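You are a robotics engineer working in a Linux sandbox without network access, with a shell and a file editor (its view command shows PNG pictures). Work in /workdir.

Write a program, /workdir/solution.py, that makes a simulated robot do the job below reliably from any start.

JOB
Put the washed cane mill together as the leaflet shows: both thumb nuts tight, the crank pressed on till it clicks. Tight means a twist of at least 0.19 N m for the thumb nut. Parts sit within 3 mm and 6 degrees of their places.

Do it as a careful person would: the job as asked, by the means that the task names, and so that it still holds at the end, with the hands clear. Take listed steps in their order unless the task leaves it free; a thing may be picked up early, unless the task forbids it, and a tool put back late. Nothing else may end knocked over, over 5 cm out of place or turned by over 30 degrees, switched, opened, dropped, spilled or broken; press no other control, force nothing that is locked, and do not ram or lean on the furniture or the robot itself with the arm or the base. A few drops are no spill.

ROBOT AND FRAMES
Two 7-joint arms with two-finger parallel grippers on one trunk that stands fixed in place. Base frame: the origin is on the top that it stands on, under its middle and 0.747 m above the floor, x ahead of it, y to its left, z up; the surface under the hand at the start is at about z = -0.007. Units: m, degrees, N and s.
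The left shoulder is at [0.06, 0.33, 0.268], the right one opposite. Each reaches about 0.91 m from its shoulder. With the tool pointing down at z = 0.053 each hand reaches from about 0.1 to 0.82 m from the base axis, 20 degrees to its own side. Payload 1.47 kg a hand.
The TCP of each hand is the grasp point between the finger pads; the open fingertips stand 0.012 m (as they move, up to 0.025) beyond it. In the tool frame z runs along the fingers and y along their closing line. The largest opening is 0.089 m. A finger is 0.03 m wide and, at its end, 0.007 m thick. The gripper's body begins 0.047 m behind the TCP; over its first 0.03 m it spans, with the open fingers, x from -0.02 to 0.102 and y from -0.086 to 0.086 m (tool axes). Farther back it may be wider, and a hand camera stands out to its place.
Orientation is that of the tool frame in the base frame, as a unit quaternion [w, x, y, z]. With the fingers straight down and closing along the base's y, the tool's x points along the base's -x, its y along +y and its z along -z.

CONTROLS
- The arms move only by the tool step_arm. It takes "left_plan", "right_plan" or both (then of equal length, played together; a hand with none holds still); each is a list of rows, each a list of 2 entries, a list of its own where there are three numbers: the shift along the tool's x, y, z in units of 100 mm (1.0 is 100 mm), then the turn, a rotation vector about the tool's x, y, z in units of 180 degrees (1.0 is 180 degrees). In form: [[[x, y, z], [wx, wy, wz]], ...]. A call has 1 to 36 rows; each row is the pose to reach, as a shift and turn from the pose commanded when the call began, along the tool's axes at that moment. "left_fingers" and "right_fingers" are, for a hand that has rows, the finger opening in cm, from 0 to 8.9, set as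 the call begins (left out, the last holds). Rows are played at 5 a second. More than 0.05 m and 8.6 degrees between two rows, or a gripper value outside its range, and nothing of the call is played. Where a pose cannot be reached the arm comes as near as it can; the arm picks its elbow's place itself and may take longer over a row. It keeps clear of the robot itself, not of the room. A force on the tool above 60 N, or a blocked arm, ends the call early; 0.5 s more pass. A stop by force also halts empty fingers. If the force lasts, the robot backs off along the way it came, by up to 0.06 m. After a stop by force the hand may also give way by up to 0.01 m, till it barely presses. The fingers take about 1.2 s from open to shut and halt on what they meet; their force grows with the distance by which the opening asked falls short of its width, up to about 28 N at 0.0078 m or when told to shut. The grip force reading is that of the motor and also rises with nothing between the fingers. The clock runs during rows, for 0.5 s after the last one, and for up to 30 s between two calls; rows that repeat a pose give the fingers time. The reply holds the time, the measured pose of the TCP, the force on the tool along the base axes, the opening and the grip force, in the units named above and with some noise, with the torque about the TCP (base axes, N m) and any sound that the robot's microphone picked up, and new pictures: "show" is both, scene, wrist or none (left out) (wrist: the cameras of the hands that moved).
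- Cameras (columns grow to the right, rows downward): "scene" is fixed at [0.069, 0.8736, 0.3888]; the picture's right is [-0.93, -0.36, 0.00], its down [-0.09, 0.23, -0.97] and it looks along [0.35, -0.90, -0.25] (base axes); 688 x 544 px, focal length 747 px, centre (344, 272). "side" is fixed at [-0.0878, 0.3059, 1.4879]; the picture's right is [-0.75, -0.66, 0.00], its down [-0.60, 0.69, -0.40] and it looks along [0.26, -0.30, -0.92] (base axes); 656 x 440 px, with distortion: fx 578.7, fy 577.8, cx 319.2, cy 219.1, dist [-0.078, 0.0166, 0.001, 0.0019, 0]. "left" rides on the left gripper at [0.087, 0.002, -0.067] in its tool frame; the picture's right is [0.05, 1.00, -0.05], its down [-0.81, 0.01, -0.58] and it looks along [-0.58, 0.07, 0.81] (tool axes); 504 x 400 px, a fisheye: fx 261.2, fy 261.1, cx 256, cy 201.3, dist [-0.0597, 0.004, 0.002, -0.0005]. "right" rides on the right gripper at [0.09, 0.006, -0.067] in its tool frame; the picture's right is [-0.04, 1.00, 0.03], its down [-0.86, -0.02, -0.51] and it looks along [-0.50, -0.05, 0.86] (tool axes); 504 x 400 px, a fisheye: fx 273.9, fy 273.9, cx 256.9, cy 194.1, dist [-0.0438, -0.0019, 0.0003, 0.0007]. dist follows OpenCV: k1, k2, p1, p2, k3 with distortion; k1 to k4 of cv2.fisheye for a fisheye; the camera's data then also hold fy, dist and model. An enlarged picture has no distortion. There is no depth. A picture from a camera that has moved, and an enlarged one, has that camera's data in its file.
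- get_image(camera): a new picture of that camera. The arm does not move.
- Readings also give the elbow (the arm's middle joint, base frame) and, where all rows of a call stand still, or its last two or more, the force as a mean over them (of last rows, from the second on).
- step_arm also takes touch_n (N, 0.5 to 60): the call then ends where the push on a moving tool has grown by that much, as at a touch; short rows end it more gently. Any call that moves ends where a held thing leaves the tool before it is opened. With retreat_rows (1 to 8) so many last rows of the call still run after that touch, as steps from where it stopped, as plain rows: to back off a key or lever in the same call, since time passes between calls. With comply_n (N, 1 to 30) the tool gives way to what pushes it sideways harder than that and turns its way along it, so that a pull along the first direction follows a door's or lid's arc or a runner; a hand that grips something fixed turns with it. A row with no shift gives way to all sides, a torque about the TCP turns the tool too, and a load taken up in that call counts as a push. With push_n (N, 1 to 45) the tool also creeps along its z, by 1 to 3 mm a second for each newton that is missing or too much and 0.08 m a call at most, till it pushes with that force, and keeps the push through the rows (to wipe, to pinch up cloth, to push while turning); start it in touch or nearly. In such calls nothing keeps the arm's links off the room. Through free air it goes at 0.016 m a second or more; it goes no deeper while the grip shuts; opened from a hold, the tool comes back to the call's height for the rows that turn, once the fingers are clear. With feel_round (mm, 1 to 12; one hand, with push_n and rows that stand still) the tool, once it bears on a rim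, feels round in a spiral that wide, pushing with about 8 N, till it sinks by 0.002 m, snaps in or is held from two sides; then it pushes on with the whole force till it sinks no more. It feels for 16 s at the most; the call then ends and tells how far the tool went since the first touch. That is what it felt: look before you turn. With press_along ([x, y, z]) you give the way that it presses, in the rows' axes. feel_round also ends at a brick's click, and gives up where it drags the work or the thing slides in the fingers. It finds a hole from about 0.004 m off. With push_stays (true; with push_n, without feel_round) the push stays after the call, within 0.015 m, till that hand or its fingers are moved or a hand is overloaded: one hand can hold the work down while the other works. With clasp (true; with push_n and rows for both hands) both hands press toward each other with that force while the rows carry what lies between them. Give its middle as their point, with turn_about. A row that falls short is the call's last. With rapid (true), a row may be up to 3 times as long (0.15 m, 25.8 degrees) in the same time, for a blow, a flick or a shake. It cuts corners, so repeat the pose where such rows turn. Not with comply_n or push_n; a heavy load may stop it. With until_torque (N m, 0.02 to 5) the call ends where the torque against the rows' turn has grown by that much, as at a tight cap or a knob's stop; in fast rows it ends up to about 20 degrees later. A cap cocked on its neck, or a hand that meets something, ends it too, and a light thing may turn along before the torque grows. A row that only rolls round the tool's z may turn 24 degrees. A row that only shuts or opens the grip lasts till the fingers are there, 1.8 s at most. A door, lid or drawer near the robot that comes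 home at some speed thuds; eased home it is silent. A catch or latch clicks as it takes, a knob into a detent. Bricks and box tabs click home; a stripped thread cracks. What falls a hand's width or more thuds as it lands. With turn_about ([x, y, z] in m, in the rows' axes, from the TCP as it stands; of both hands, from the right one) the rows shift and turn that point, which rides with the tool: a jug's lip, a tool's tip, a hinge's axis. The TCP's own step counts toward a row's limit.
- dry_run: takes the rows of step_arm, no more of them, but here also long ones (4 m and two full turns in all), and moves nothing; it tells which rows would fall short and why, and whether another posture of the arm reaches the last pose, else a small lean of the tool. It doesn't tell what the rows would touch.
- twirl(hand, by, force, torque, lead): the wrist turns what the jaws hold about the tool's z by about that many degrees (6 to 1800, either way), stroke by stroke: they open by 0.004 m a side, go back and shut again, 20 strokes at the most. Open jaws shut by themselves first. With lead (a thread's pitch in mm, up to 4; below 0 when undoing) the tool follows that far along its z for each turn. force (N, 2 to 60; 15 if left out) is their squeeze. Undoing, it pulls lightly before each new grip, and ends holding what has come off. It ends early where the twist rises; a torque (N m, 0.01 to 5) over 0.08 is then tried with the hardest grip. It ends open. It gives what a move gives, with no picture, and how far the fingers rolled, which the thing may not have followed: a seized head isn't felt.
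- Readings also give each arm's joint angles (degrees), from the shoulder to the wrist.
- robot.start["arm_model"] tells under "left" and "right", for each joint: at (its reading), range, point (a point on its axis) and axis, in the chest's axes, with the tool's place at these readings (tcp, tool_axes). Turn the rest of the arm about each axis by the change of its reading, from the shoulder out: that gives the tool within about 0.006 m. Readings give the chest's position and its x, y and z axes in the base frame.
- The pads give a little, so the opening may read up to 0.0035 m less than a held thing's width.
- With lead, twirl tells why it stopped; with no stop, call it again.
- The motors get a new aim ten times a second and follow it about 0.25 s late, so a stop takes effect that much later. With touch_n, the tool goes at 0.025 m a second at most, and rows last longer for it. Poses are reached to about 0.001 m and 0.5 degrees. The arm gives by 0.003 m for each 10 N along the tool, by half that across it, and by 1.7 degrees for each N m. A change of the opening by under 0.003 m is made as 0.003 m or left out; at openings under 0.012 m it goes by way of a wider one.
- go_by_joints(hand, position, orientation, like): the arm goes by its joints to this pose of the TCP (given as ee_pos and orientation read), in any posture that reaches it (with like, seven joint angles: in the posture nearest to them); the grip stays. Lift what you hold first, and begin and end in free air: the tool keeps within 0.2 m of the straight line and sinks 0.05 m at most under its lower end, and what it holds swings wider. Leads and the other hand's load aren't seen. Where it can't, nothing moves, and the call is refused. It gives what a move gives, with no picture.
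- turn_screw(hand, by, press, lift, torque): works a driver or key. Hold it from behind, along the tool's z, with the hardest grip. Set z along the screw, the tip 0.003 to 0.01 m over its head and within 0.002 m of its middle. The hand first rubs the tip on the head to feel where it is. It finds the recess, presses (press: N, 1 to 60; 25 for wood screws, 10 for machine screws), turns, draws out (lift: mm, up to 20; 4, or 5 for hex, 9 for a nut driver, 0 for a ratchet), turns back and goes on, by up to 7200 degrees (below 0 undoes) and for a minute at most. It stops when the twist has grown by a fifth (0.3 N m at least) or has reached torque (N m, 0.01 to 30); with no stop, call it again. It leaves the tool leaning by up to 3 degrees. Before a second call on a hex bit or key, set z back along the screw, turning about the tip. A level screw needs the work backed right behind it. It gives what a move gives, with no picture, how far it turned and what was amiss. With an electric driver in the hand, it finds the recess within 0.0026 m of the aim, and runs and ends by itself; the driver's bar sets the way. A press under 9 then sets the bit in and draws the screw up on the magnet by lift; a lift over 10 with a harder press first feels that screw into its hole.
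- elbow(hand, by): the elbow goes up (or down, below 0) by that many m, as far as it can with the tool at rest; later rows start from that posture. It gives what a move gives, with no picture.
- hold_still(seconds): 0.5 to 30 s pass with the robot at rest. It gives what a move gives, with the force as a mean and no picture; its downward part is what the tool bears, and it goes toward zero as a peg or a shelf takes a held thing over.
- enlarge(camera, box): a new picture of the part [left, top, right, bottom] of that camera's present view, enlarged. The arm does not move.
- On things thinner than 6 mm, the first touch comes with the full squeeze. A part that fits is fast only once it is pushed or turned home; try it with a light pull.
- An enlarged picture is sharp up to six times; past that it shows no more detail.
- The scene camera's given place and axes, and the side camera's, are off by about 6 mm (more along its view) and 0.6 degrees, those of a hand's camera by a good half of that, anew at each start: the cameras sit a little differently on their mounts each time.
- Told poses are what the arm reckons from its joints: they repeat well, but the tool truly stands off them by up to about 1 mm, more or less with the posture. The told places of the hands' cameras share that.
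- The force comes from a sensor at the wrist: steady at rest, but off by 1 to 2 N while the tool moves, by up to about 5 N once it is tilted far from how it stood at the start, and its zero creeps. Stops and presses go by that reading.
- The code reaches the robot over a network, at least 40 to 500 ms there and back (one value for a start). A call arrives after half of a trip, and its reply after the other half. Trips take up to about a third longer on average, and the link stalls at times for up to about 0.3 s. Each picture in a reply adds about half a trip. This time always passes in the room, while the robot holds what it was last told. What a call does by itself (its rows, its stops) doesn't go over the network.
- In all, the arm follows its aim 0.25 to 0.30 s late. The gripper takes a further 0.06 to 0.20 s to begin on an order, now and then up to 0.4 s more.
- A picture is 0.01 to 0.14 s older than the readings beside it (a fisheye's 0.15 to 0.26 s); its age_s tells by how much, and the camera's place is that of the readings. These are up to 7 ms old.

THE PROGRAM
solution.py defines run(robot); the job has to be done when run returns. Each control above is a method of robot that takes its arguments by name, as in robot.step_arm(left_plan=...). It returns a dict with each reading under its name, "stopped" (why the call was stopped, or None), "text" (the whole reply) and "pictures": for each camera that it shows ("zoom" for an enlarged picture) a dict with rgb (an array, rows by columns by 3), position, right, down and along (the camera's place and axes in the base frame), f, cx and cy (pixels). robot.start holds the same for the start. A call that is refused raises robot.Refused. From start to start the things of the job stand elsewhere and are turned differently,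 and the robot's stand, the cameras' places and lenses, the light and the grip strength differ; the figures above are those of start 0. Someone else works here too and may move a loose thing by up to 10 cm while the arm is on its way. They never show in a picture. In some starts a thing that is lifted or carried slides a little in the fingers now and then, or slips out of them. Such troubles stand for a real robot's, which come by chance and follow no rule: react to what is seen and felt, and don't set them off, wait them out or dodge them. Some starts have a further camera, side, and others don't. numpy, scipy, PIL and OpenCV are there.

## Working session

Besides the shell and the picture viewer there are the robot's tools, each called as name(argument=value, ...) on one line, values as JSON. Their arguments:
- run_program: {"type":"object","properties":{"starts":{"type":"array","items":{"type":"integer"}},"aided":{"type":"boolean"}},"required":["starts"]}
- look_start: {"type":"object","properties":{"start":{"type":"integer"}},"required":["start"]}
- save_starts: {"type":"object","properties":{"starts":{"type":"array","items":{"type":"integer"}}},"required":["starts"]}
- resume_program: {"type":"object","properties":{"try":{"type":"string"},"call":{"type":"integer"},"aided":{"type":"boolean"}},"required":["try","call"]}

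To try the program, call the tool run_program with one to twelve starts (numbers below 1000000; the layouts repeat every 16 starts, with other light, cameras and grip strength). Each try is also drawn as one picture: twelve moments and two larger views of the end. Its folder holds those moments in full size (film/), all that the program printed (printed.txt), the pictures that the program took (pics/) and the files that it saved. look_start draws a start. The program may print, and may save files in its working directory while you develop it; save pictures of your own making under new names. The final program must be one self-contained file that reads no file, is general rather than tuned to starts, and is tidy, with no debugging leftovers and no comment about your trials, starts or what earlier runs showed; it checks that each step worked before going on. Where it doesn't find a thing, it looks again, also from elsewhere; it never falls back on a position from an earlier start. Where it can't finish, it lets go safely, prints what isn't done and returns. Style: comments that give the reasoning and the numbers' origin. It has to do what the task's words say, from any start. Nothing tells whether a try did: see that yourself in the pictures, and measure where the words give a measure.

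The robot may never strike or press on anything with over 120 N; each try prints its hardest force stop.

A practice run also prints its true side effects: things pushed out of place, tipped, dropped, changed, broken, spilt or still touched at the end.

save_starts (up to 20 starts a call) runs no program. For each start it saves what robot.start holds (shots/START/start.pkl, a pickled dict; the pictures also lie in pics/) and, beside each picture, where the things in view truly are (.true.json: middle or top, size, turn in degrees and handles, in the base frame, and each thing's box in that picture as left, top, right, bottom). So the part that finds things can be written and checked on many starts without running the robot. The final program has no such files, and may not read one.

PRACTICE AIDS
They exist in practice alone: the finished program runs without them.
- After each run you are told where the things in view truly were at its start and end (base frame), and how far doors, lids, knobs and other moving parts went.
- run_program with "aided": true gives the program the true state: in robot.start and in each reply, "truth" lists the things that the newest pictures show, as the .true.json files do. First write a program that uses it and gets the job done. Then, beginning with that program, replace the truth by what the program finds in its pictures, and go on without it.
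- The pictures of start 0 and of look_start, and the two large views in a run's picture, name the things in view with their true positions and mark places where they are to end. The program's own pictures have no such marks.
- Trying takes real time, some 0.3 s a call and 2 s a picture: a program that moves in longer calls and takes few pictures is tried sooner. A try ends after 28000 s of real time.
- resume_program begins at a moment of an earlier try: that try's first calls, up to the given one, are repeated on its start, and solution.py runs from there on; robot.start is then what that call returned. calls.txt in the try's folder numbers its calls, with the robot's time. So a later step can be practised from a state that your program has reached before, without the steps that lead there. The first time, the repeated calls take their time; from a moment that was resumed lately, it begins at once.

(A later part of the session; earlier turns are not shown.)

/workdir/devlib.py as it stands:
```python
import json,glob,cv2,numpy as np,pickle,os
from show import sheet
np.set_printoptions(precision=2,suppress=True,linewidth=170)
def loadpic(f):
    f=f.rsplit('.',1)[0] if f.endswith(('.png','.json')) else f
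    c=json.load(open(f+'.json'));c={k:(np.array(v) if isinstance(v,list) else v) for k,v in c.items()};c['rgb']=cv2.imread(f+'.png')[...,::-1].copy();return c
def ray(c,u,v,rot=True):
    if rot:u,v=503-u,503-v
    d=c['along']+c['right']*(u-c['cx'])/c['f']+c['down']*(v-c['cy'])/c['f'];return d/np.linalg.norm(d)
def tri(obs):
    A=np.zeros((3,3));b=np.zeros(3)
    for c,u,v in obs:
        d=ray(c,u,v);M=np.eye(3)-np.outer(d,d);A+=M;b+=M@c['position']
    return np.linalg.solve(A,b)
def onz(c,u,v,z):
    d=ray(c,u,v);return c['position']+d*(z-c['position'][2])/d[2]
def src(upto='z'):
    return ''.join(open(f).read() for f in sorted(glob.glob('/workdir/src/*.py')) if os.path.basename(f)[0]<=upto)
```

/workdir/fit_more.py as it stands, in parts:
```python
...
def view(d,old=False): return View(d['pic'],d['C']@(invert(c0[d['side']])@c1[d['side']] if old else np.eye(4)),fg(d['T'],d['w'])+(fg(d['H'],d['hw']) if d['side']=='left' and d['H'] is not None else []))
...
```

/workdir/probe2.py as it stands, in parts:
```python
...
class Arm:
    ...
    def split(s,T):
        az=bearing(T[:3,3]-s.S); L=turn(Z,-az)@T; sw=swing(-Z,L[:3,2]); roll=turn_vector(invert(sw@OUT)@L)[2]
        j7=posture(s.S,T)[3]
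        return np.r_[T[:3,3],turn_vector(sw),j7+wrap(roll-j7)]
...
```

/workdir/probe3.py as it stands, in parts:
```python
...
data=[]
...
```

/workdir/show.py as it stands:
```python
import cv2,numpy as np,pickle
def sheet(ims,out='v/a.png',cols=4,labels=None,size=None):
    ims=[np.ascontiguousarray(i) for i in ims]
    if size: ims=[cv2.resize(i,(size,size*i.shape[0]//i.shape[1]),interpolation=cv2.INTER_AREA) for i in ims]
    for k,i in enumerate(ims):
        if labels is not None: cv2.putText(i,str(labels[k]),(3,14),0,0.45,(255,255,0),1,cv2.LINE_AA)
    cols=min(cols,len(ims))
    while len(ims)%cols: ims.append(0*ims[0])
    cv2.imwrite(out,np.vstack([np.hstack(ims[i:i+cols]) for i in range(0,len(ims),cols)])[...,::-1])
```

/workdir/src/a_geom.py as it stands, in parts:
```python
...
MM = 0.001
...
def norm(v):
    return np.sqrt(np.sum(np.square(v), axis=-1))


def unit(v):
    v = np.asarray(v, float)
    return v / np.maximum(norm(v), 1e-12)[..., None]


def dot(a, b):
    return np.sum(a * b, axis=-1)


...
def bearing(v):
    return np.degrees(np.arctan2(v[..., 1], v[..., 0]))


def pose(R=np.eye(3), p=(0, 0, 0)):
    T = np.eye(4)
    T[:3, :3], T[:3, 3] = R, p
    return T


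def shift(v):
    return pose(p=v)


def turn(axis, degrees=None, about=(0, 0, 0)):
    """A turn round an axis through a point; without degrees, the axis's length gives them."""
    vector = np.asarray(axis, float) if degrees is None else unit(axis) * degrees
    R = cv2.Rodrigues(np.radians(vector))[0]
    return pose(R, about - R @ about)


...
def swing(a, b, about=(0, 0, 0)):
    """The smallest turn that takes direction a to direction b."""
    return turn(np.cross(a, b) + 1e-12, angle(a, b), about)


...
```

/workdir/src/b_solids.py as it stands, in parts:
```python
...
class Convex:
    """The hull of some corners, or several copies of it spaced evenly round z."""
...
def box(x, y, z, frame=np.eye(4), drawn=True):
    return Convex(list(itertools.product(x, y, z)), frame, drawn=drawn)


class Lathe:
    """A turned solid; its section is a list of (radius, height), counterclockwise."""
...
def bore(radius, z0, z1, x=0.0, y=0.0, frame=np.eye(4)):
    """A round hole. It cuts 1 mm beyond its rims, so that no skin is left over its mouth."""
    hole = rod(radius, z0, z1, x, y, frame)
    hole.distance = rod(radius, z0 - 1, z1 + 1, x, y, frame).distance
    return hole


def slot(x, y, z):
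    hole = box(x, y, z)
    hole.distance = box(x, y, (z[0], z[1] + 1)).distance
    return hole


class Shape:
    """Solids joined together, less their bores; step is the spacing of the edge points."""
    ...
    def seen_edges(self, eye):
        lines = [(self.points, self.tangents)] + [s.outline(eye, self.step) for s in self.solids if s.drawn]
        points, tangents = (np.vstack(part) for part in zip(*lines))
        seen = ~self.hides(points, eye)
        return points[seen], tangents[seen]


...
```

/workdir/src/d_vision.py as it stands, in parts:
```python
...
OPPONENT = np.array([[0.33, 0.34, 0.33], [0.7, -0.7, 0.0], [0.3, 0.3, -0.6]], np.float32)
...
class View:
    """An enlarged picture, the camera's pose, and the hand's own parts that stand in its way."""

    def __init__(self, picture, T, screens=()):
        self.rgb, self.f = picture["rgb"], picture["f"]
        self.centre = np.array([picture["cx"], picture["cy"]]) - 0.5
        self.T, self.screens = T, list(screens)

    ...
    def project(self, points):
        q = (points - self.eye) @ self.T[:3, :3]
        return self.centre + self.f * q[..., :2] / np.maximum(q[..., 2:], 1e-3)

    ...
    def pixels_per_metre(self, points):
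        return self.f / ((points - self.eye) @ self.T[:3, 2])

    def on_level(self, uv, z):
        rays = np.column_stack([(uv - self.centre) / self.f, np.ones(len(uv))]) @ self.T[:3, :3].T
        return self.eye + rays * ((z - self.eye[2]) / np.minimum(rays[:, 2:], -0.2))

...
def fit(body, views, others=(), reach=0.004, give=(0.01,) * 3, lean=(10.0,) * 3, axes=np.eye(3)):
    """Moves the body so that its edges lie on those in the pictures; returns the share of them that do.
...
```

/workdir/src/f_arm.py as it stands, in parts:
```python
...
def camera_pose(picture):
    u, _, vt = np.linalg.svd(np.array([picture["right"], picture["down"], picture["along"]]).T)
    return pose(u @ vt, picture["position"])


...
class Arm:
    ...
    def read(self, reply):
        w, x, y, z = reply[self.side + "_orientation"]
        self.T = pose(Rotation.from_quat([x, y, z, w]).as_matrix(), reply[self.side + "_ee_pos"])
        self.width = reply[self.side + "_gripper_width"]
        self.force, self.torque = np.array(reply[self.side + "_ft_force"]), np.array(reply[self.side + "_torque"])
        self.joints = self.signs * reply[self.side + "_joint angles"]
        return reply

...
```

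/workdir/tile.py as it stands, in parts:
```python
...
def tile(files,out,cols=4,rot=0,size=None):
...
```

View /workdir/v/m8.png

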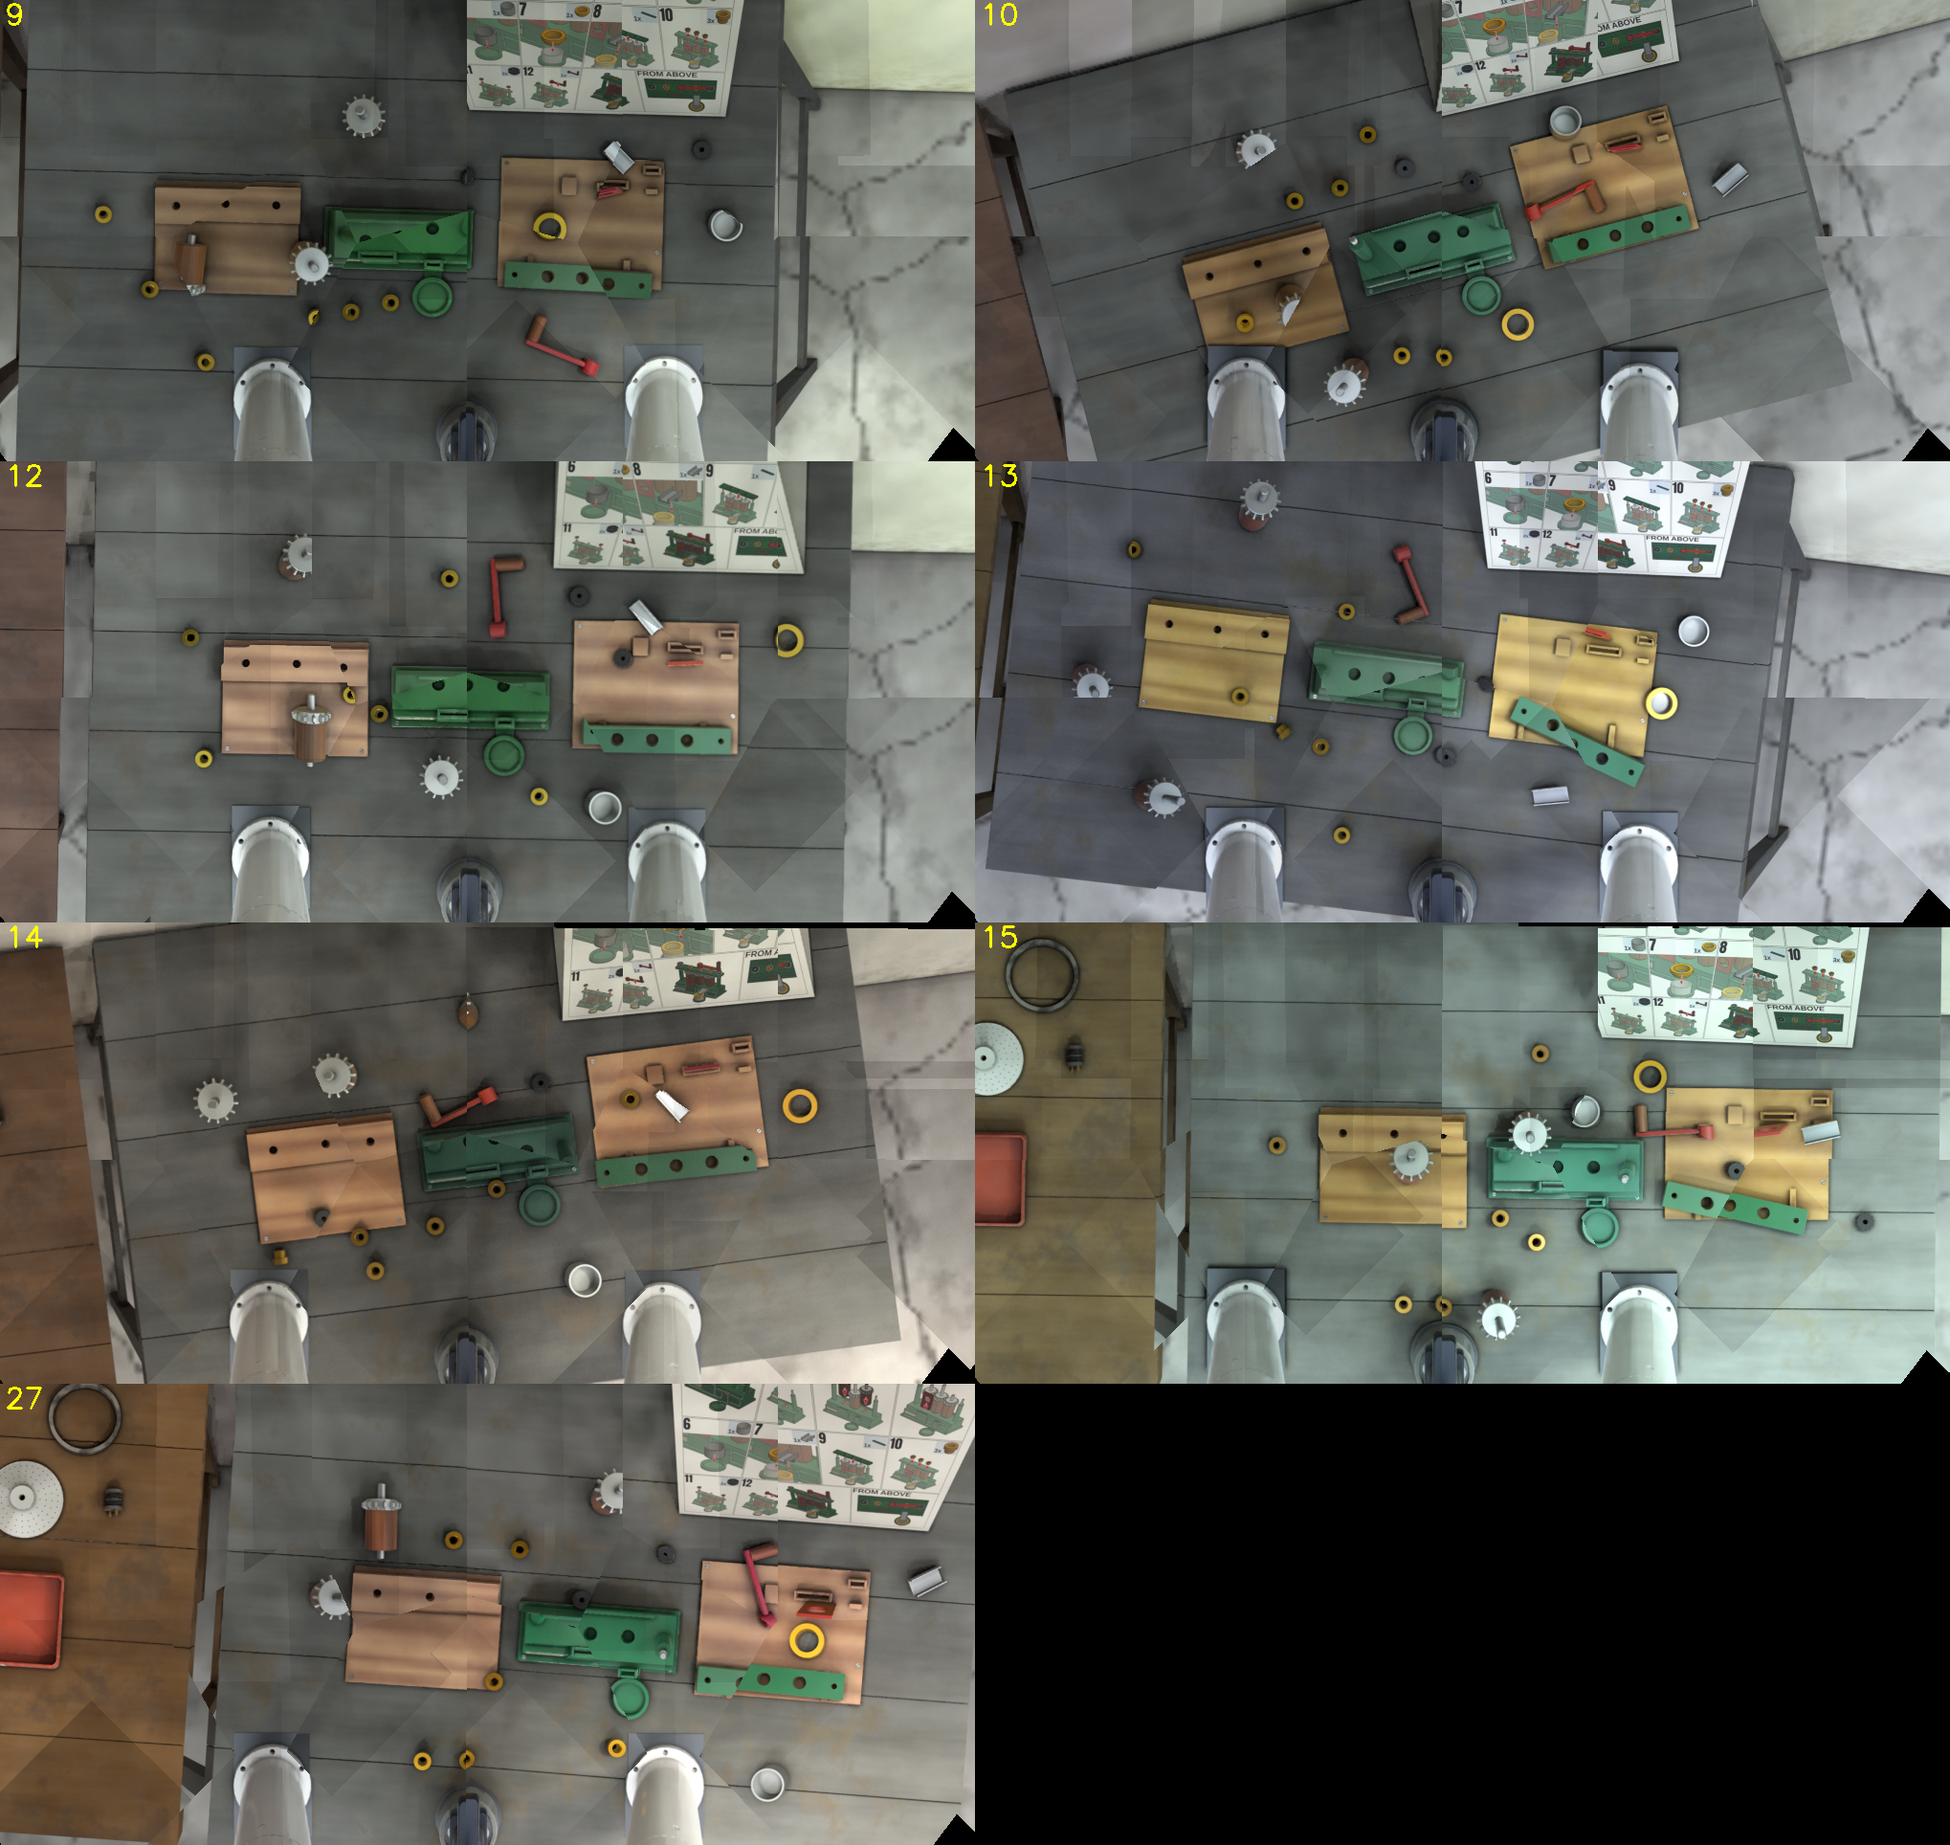

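```bash
cd /workdir; cat > src/c_parts.py <<'EOF'
# ----------------------------------------------------------------------------
# The kit's drawings, measured from enlarged pictures, in millimetres at size 1.
# The mill's frame: origin on the table under the middle roller, x toward the
# cup's end, y toward the back. Each part is drawn upright, as it is fitted.
# ----------------------------------------------------------------------------

DECK, POST_TOP, STUD_TOP, SEAT_FLOOR = 47.3, 130.45, 155.5, 3.7
ROLLERS_X, POSTS_X = (0.0, -54.0, 54.0), (-106.1, 106.1)
SEAT, FEED_SLOT, CHUTE_SLOT = (56.8, -102.3), (-27.05, -42.7, 34.1), (56.9, -53.2, 31.0)
SHANK, FLANGE, STUB, PLATE, CUP_HEIGHT, SPIGOT = 11.32, 7.62, 14.95, 11.2, 30.1, 9.8
TEETH = 14
BOARD = 5.7


def socket(x, y, z, half_length):
    """The walls of a slot, the pillar under them, and the slot itself."""
    across = (x - half_length - 3.6, x + half_length + 3.6)
    return ([box(across, (y - 6.55, y + 6.55), (z, z + 13.25)), box(across, (y - 6.55, -40), (4, z), drawn=False)],
            slot((x - half_length, x + half_length), (y - 2.95, y + 2.95), (z, z + 13.25)))


def mill_shape():
    (feed_walls, feed_slot), (chute_walls, chute_slot) = socket(*FEED_SLOT, 24.2), socket(*CHUTE_SLOT, 10.17)
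    post = [(0, DECK), (9.42, DECK), (9.42, POST_TOP), (3.74, POST_TOP), (3.74, 153.5), (2.8, STUD_TOP), (0, STUD_TOP)]
    seat = [(0, 0), (32.14, 0), (32.14, 10.4), (27.16, 10.4), (25.27, 8.45), (25.27, SEAT_FLOOR), (0, SEAT_FLOOR)]
    return Shape([box((-121.2, 121.2), (-35.95, 34.1), (2, DECK)), box((-128.3, 128.3), (-59.2, 38.4), (0, 4.2)),
                  box((-121.2, 121.2), (-47.3, -30), (2, 33.2)), box((-89.6, 89.6), (29.3, 33.7), (42, 52.85)),
                  *feed_walls, *chute_walls, Lathe(seat, shift((*SEAT, 0))),
                  *(Lathe(post, shift((x, 0, 0))) for x in POSTS_X)],
                 [feed_slot, chute_slot, *(bore(9.8, 34.2, DECK, x) for x in ROLLERS_X)], step=3.5)


def roller_shape(height):
    tooth = [(x, side * y, z) for x, y in ((22.5, 2.8), (29.37, 1.5)) for side in (-1, 1) for z in (77.3, 83.4)]
    return Shape([Lathe([(0, 0), (4.5, 0), (5.63, 1.2), (5.63, STUB), (22.6, STUB), (23.6, 15.85), (23.6, 72.8),
                         (23.25, 88.0), (5.63, 88.0), (5.63, height - 1.2), (4.5, height), (0, height)]),
                  Convex(tooth + [(22.5, 0, 72.6), (22.5, 0, 88.1)], copies=TEETH)], step=2.5)


def chute_shape():
    slope = shift((0, 0, 14.5)) @ turn(X, 3.0)
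    return Shape([box((-9.5, 9.5), (-1.9, 1.9), (0, 15)), box((-13.2, 13.2), (-42.0, 14.3), (0, 1.9), slope),
                  *(box(x, (-42.0, 14.3), (0, 11.8), slope) for x in ((-13.2, -11.35), (11.35, 13.2)))])


class Grip:
    """Where the pads may go: their closing line, the width there, and the patch between two corners
    that they bear on. Only a final grip serves to fit the part; the others serve to turn it over."""

    def __init__(self, closing, width, corner, opposite, final=True, cost=0.0):
        self.closing, self.width, self.final, self.cost = closing, width, final, cost
        self.corners = np.array([corner, opposite], float)


class Kind:
    """A sort of part. rests: its directions that can point up as it lies on the table.
    turns: into how many equal turns round its z it looks the same (0: it is round)."""

    def __init__(self, name, count, shape, colours, turns, rests, grips=()):
        self.name, self.count, self.shape, self.colours = name, count, shape, colours
        self.turns, self.grips = turns, grips
        self.rests = [swing(up, Z) if up[2] > -0.9999 else turn(Y, 180) for up in unit(rests)]


def roller(name, count, height):
    return Kind(name, count, roller_shape(height), ("brown", "grey"), 0, [Z, (1, 0, 0.086)],
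                [Grip(Y, 11.3, (0, 0, 90), (0, 0, height - 1.5)), Grip(Y, 47.2, (0, 0, 35), (0, 0, 68), cost=0.5)])


MILL = Kind("mill", 1, mill_shape(), ("green",), 1, [Z])
BUSH = Kind("bush", 6, Shape([Lathe([(6.15, 0), (8.38, 0), (9.46, 1.1), (9.46, SHANK), (13.23, SHANK), (13.23, 18.94),
                                     (7.35, 18.94), (6.15, 17.7)])], step=1.5),
            ("yellow",), 0, [Z, -Z, X, (1, 0, 0.37)],
            [Grip(Y, 26.5, (0, 0, SHANK), (0, 0, 18.9)), Grip(Y, 18.9, (0, 0, 1), (0, 0, 10), final=False)])
LONG_ROLLER, SHORT_ROLLER = roller("long-axle roller", 1, 137.1), roller("short-axle roller", 2, 112.6)
FEED_PLATE = Kind("feed plate", 1, Shape([box((-23.57, 23.57), (-2.33, 2.33), (0, 69.9))],
                                         [bore(15.2, -2.33, 2.33, 0, 43.4, turn(X, 90))]),
                  ("red",), 2, [Z, Y, X, -Z],
                  [Grip(Y, 4.7, (-20, 0, 56), (20, 0, 69.9)), Grip(X, 47.1, (0, -2.3, 46), (0, 2.3, 69.9)),
                   Grip(Y, 4.7, (-22, 0, 2), (22, 0, 28), final=False)])
CUP = Kind("cup", 1, Shape([Lathe([(0, 0), (23.45, 0), (24.63, 1.35), (24.63, CUP_HEIGHT), (21.47, CUP_HEIGHT),
                                   (21.47, 3.9), (0, 3.9)])]),
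           ("grey",), 0, [Z, -Z, X],
           [Grip(Y, 49.3, (0, 0, 13), (0, 0, CUP_HEIGHT)), Grip(Y, 49.3, (0, 0, 2), (0, 0, 18), final=False)])
STRAINER = Kind("strainer", 1, Shape([Lathe([(0, 0), (18.6, 0), (20.75, 1.73), (20.75, SPIGOT), (25.92, SPIGOT),
                                             (25.92, 18.37), (17.8, 18.37), (17.8, 2.6), (0, 2.6)])]),
                ("yellow",), 0, [Z, -Z, X],
                [Grip(Y, 52.0, (0, 0, SPIGOT), (0, 0, 18.37)), Grip(Y, 41.5, (0, 0, 1.7), (0, 0, 9), final=False)])
CHUTE = Kind("chute", 1, chute_shape(), ("grey",), 1, [(0, 0.364, 1), X, -X, (0, 0.052, -1)],
             [Grip(X, 26.4, (0, -30, 14), (0, -2, 25)), Grip((0, 1, 0.052), 56.3, (-13, -14, 14), (13, -14.6, 25), final=False)])
TOP_PLATE = Kind("top plate", 1, Shape([box((-121.7, 121.7), (-19.83, 19.83), (0, PLATE))],
                                       [*(bore(10.1, 0, PLATE, x) for x in ROLLERS_X),
                                        *(bore(4.58, 0, PLATE, x) for x in POSTS_X)], step=3),
                 ("green",), 2, [Z, Y], [Grip(Y, 39.7, (-16, 0, 0), (16, 0, PLATE))])
NUT = Kind("thumb nut", 2, Shape([Lathe([(4.05, 0), (8.4, 0), (8.4, 4.9), (13.45, 4.9), (13.45, 15.17), (4.05, 15.17)])],
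                                 step=1.5),
           ("grey",), 0, [Z, -Z, X],
           [Grip(Y, 28.2, (0, 0, 4.9), (0, 0, 15.1)), Grip(Y, 16.8, (0, 0, 0), (0, 0, 4.4), final=False)])
CRANK = Kind("crank", 1, Shape([Lathe([(7.3, 0), (12.27, 0), (12.27, 21.5), (0, 21.5), (0, 17), (6, 17), (6, 1.3)]),
                                box((9, 111.9), (-6.95, 6.95), (8.0, 15.3)),
                                Lathe([(0, 15.3), (9.45, 15.3), (9.45, 56.4), (6.6, 59.2), (0, 59.2)], shift((102.6, 0, 0)))]),
             ("red", "brown"), 1, [(-0.028, 1, 0), (-0.028, -1, 0), (-0.08, 0, 1)],
             [Grip(Y, 24.5, (0, 0, 3), (0, 0, 21.5)), Grip(X, 18.9, (102.6, 0, 22), (102.6, 0, 56), final=False),
              Grip(Z, 7.4, (35, -7, 11.65), (70, 7, 11.65), final=False)])
KINDS = (BUSH, LONG_ROLLER, SHORT_ROLLER, FEED_PLATE, CUP, STRAINER, CHUTE, TOP_PLATE, NUT, CRANK)

# What is fixed to the table round the mill, in the mill's frame: two draining boards and the leaflet's stand.
FURNITURE = (
    Shape([box((-402, -165), (-109, 71.4), (0, BOARD)), box((-402, -165), (9, 66), (3, 22))], step=5),
    Shape([box((165.2, 434.8), (-91.2, 124.9), (0, BOARD)), box((264.7, 288), (68.4, 96.5), (3, 13.4)),
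           box((404, 430), (99, 112), (3, 19.8)), box((406, 424.4), (69.4, 76.6), (3, 20.3)),
           box((212.6, 222), (-88, -39), (3, 15.1)), box((373.6, 383), (-88, -39), (3, 15.1)),
           box((320.5, 377.2), (75.5, 89.4), (3, 18.9))], [slot((324, 373.7), (79, 86), (BOARD, 18.9))], step=5),
    Shape([Convex([(x, y, z) for x in (116, 536) for y, z in ((197, 0), (342, 259), (360, 0))])], step=10))
TABLE_X, TABLE_Y = (-630, 620), (-400, 420)


EOF
cat > src/e_search.py <<'EOF'
# ----------------------------------------------------------------------------
# Searching a picture for a kind of part
# ----------------------------------------------------------------------------

# Hue from and to (degrees), saturation from and to; wide, since light and paint vary.
COLOURS = {"green": (105, 180, 0.25, 1), "yellow": (28, 66, 0.45, 1), "red": (-30, 16, 0.4, 1),
           "brown": (-5, 36, 0.25, 1), "grey": (0, 360, 0, 0.27)}
DIRECTIONS = 8      # edge directions told apart
FEATURES = 72       # edge points in a template
CELL = 100 * MM     # over this much of the table, a part looks the same wherever it lies


class Part(Body):
    def __init__(self, kind, T, size):
        super().__init__(kind.shape, T, size)
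        self.kind, self.fitted = kind, False


def colour_mask(view, colours):
    balanced = cv2.GaussianBlur(view.rgb, (0, 0), 1).astype(np.float32) * view.gains
    hue, saturation, _ = cv2.split(cv2.cvtColor(balanced + np.float32(4), cv2.COLOR_RGB2HSV))
    mask = np.zeros(hue.shape, bool)
    for h0, h1, s0, s1 in map(COLOURS.get, colours):
        mask |= ((hue - h0) % 360 <= h1 - h0) & (saturation >= s0) & (saturation <= s1)
    return mask


def edge_maps(view, zoom):
    """For each direction, how much every pixel of the shrunk picture looks like an edge that runs so (0 to 255)."""
    small = cv2.resize(view.rgb, None, fx=zoom, fy=zoom, interpolation=cv2.INTER_AREA)
    image = cv2.GaussianBlur(cv2.transform(small.astype(np.float32), OPPONENT), (0, 0), 0.7)
    gx, gy = (cv2.Sobel(image, cv2.CV_32F, i, 1 - i, scale=1 / 8) for i in (1, 0))
    c, s = dot(gy, gy) - dot(gx, gx), -2 * dot(gx, gy)
    energy = np.hypot(c, s) + 1e-6
    # Strength levels off early, so that a dark nut on a dark table counts like a bright cup.
    strength = 255 * energy / (energy + (1 + 0.015 * image[..., 0]) ** 2)
    return [(strength * np.maximum((c * np.cos(a) + s * np.sin(a)) / energy, 0) ** 2).astype(np.uint8)
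            for a in np.arange(DIRECTIONS) * 2 * np.pi / DIRECTIONS]


@functools.cache
def template(shape, direction):
    points, tangents = shape.seen_edges(shape.middle + 400 * unit(direction))
    across = norm(np.cross(tangents, unit(direction))) > 0.5
    chosen = np.linspace(0, across.sum() - 1, FEATURES).astype(int)
    return np.array([points[across][chosen] - shape.middle, tangents[across][chosen]])


def attitudes(kind, rests, step):
    """Each way of lying, at every heading that looks different."""
    for rest in rests:
        upright = abs(rest[2, 2]) > 0.999
        span = 360 if not upright else 360 // kind.turns if kind.turns else 1
        for heading in range(0, span, step):
            yield turn(Z, heading) @ rest


def search(view, kinds, level, size, rests=None):
    """Likely places of such parts lying at about that level, as lists of rival poses, the best first."""
    middle = view.on_level(np.array([view.rgb.shape[1::-1]]) / 2, level)
    zoom = min(1.0, 1000 / view.pixels_per_metre(middle)[0])
    per_metre = view.pixels_per_metre(middle)[0] * zoom
    maps, places = edge_maps(view, zoom), []
    for kind in kinds:
        # Headings 15 degrees apart leave the far ends an eighth of the radius off: smear the edges by that much.
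        stride = int(np.clip(round(kind.shape.radius * MM * per_metre / 11), 2, 8))
        mask = cv2.resize(colour_mask(view, kind.colours).astype(np.uint8), maps[0].shape[::-1])
        mask = cv2.dilate(mask, np.ones((5, 5)))
        smeared = np.array([cv2.dilate(m * mask, np.ones((2 * stride - 1,) * 2))[::stride, ::stride] for m in maps])
        turns = np.array(list(attitudes(kind, rests or kind.rests, 15)))[:, :3, :3]
        heights = level - ((kind.shape.hull - kind.shape.middle) @ turns[:, 2].T).min(0) * size * MM
        scores = match(view, kind.shape, turns * size * MM, heights, smeared, zoom / stride, int(CELL * per_metre / stride))
        best = scores.max(0)
        peaks = (best > 0.42) & (best >= cv2.dilate(best, np.ones((9, 9))))
        for row, column in sorted(np.argwhere(peaks), key=lambda rc: -best[tuple(rc)])[:kind.count + 3]:
            r0, c0 = max(row - 2, 0), max(column - 2, 0)
            around, rivals = scores[:, r0:row + 3, c0:column + 3], []
            for i in np.argsort(-around.max((1, 2)))[:6]:
                r, c = np.unravel_index(around[i].argmax(), around[i].shape)
                if around[i, r, c] > 0.8 * best[row, column]:
                    uv = (np.array([[c0 + c, r0 + r]]) * stride + 0.5) / zoom - 0.5
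                    T = pose(turns[i], view.on_level(uv, heights[i])[0]) @ shift(-kind.shape.middle * size * MM)
                    rivals.append(Part(kind, T, size))
            places.append((best[row, column], rivals))
    return sorted(places, key=lambda place: -place[0])


def match(view, shape, turns, heights, maps, zoom, cell):
    """Mean edge strength under each turned template, for its middle at each pixel of the maps."""
    rows, columns = maps.shape[1:]
    pad = cell + 40
    windows = np.lib.stride_tricks.sliding_window_view(np.pad(maps, ((0, 0), (pad, pad), (pad, pad))), (cell, cell), (1, 2))
    scores = np.zeros((len(turns), rows + cell, columns + cell), np.float32)
    for row, column in itertools.product(range(0, rows, cell), range(0, columns, cell)):
        near = maps[:, max(row - 8, 0):row + cell + 8, max(column - 8, 0):column + cell + 8]
        if (near.max((1, 2)) > 128).sum() < DIRECTIONS / 2:
            continue
        uv = np.tile((np.array([column, row]) + cell / 2) / zoom, (len(turns), 1))
        middles = view.on_level(uv, heights[:, None])
        directions = np.round(np.einsum("ni,nij->nj", unit(view.eye - middles), turns) * 3).astype(int)
        features = np.array([template(shape, tuple(d)) for d in directions.tolist()]) @ np.swapaxes(turns, 1, 2)[:, None]
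        points = view.project(middles[:, None] + features[:, 0])
        slant = bearing(view.project(middles[:, None] + features.sum(1)) - points)
        u, v = np.moveaxis(np.clip(np.round((points - uv[0]) * zoom), -40, 40).astype(int), -1, 0)
        hits = windows[np.round(slant / 180 * DIRECTIONS).astype(int) % DIRECTIONS, pad + row + v, pad + column + u]
        scores[:, row:row + cell, column:column + cell] = hits.sum(1, dtype=np.uint16) / (255 * FEATURES)
    return scores[:, :rows, :columns]


EOF
python3 - <<'E'
s=open('src/d_vision.py').read()
s=s.replace('''    def __init__(self, picture, T, screens=()):
        self.rgb, self.f = picture["rgb"], picture["f"]''','''    def __init__(self, picture, T, screens=(), gains=(1, 1, 1)):
        self.rgb, self.f, self.gains = picture["rgb"], picture["f"], np.float32(gains)''')
open('src/d_vision.py','w').write(s)
E
export OPENBLAS_NUM_THREADS=1; cat > /tmp/t.py <<'E'
import sys,time;sys.path.insert(0,'/workdir')
from devlib import *
t=time.time();exec(src('f'));print('load',time.time()-t)
D=pickle.load(open('runs/009_start0/data.pkl','rb'));c=pickle.load(open('cal0.pkl','rb'))
for d in [d for d in D if d['name']=='millall'][::2]:
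    v=View(d['pic'],camera_pose(d['pic'])@c[d['hand']]);t=time.time()
    P=search(v,[MILL],0,1.0);t1=time.time()
    b=P[0][1][0];T0=b.T;b.size=1.027;s=fit(b,[v],reach=0.016,lean=(1,1,10))
    print([round(float(p[0]),2) for p in P],T0[:3,3]*1000,bearing(T0[:3,0]).round(),round(s,2),b.T[:3,3]*1000,bearing(b.T[:3,0]).round(2),round(t1-t,2),round(time.time()-t1,2))
for n in list(range(11))+[27,12,13,14,15]:
    tr=json.load(open(f'shots/{n}/pics/000_scene.true.json'))['things'];print(n,[(t['name'][:4],t['centre'],t['yaw'],t['tilt']) for t in tr if 'plate' in t['name']])
E
python3 /tmp/t.py
```

```text
load 0.4175741672515869Traceback (most recent call last):
  File "/tmp/t.py", line 7, in <module>
    P=search(v,[MILL],0,1.0);t1=time.time()
  File "<string>", line 610, in search
  File "<string>", line 639, in match
  File "<string>", line 584, in template
IndexError: index 0 is out of bounds for axis 0 with size 0
```

```bash
cd /workdir; sed -i 's/np.round(np.einsum("ni,nij->nj", unit(view.eye - middles), turns) \* 3)/np.round(unit(np.einsum("ni,nij->nj", view.eye - middles, turns)) * 3)/' src/e_search.py; export OPENBLAS_NUM_THREADS=1;python3 /tmp/t.py
```

```text
load 0.3355860710144043
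[0.84, 0.55, 0.53, 0.51] [ 329.81 -144.1    -0.  ] -105.0 0.87 [ 330.37 -137.58   -6.32] -99.33 0.67 0.14
[0.66, 0.47, 0.46] [ 328.42 -136.17   -0.  ] -105.0 0.78 [ 329.97 -137.92   -6.66] -99.45 0.5 0.15
[0.74] [ 334.7  -146.27   -0.  ] -105.0 0.77 [ 330.77 -137.9    -6.46] -99.39 0.1 0.14
[0.84, 0.65, 0.49] [ 325.65 -152.77   -0.  ] -105.0 0.31 [ 334.24 -145.39  -14.15] -105.28 0.03 0.16
[0.83, 0.66, 0.5, 0.49] [ 320.2  -157.85    0.  ] -105.0 0.3 [ 327.73 -153.36  -10.96] -106.55 0.03 0.16
[0.77, 0.53, 0.51, 0.47] [ 326.66 -138.33   -0.  ] -105.0 0.84 [ 330.42 -138.16   -6.52] -99.39 0.03 0.17
[0.63, 0.46] [ 329.31 -135.13    0.  ] -105.0 0.79 [ 330.41 -138.5    -7.17] -99.44 0.03 0.16
[0.75, 0.47, 0.45] [ 335.25 -140.56   -0.  ] -105.0 0.83 [ 330.53 -138.26   -6.33] -99.39 0.03 0.15
[0.79, 0.56, 0.55, 0.42] [ 326.35 -154.57   -0.  ] -105.0 0.48 [ 327.36 -137.38   -7.29] -101.05 0.04 0.19
[0.82, 0.64, 0.64, 0.56] [ 325.94 -135.83   -0.  ] -105.0 0.72 [ 330.3  -138.07   -6.77] -99.41 0.18 0.18
0 [('mill', [0.201, -0.431, 0.014], -91.0, 0), ('feed', [0.333, -0.521, 0.035], -94.0, 0)]
1 [('mill', [0.236, -0.216, 0.017], -100.0, 0), ('feed', [0.368, -0.256, 0.037], -91.0, 0)]
2 [('mill', [0.273, -0.123, 0.018], -85.0, 0), ('feed', [0.377, -0.21, 0.038], -76.0, 0)]
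3 [('mill', [0.286, -0.186, 0.016], -85.0, 0), ('feed', [0.421, -0.269, 0.036], -92.0, 0)]
4 [('mill', [0.208, -0.101, 0.013], -89.0, 0), ('feed', [0.376, -0.193, 0.033], -99.0, 0)]
5 [('mill', [0.242, -0.338, 0.012], -96.0, 0), ('feed', [0.361, -0.427, 0.033], -100.0, 0)]
6 [('mill', [0.235, -0.268, 0.019], -91.0, 0), ('feed', [0.384, -0.291, 0.039], -87.0, 0)]
7 [('mill', [0.193, -0.287, 0.019], -99.0, 0), ('feed', [0.311, -0.358, 0.038], -97.0, 0)]
8 [('mill', [0.282, -0.389, 0.019], -102.0, 0), ('feed', [0.414, -0.408, 0.039], -75.0, 0)]
9 [('mill', [0.251, -0.187, 0.02], -93.0, 0), ('feed', [0.39, -0.238, 0.04], -77.0, 0)]
10 [('mill', [0.335, -0.289, 0.011], -75.0, 0), ('feed', [0.478, -0.309, 0.031], -82.0, 0)]
27 [('mill', [0.227, -0.506, 0.021], -95.0, 0), ('feed', [0.357, -0.592, 0.042], -94.0, 0)]
12 [('mill', [0.262, -0.306, 0.02], -91.0, 0), ('feed', [0.382, -0.356, 0.04], -88.0, 0)]
13 [('mill', [0.259, -0.222, 0.018], -115.0, 0), ('feed', [0.433, -0.26, 0.037], -105.0, 0)]
14 [('mill', [0.316, -0.353, 0.021], -84.0, 0), ('feed', [0.476, -0.395, 0.042], -83.0, 0)]
15 [('mill', [0.25, -0.494, 0.015], -103.0, 0), ('feed', [0.387, -0.555, 0.035], -83.0, 0)]
```

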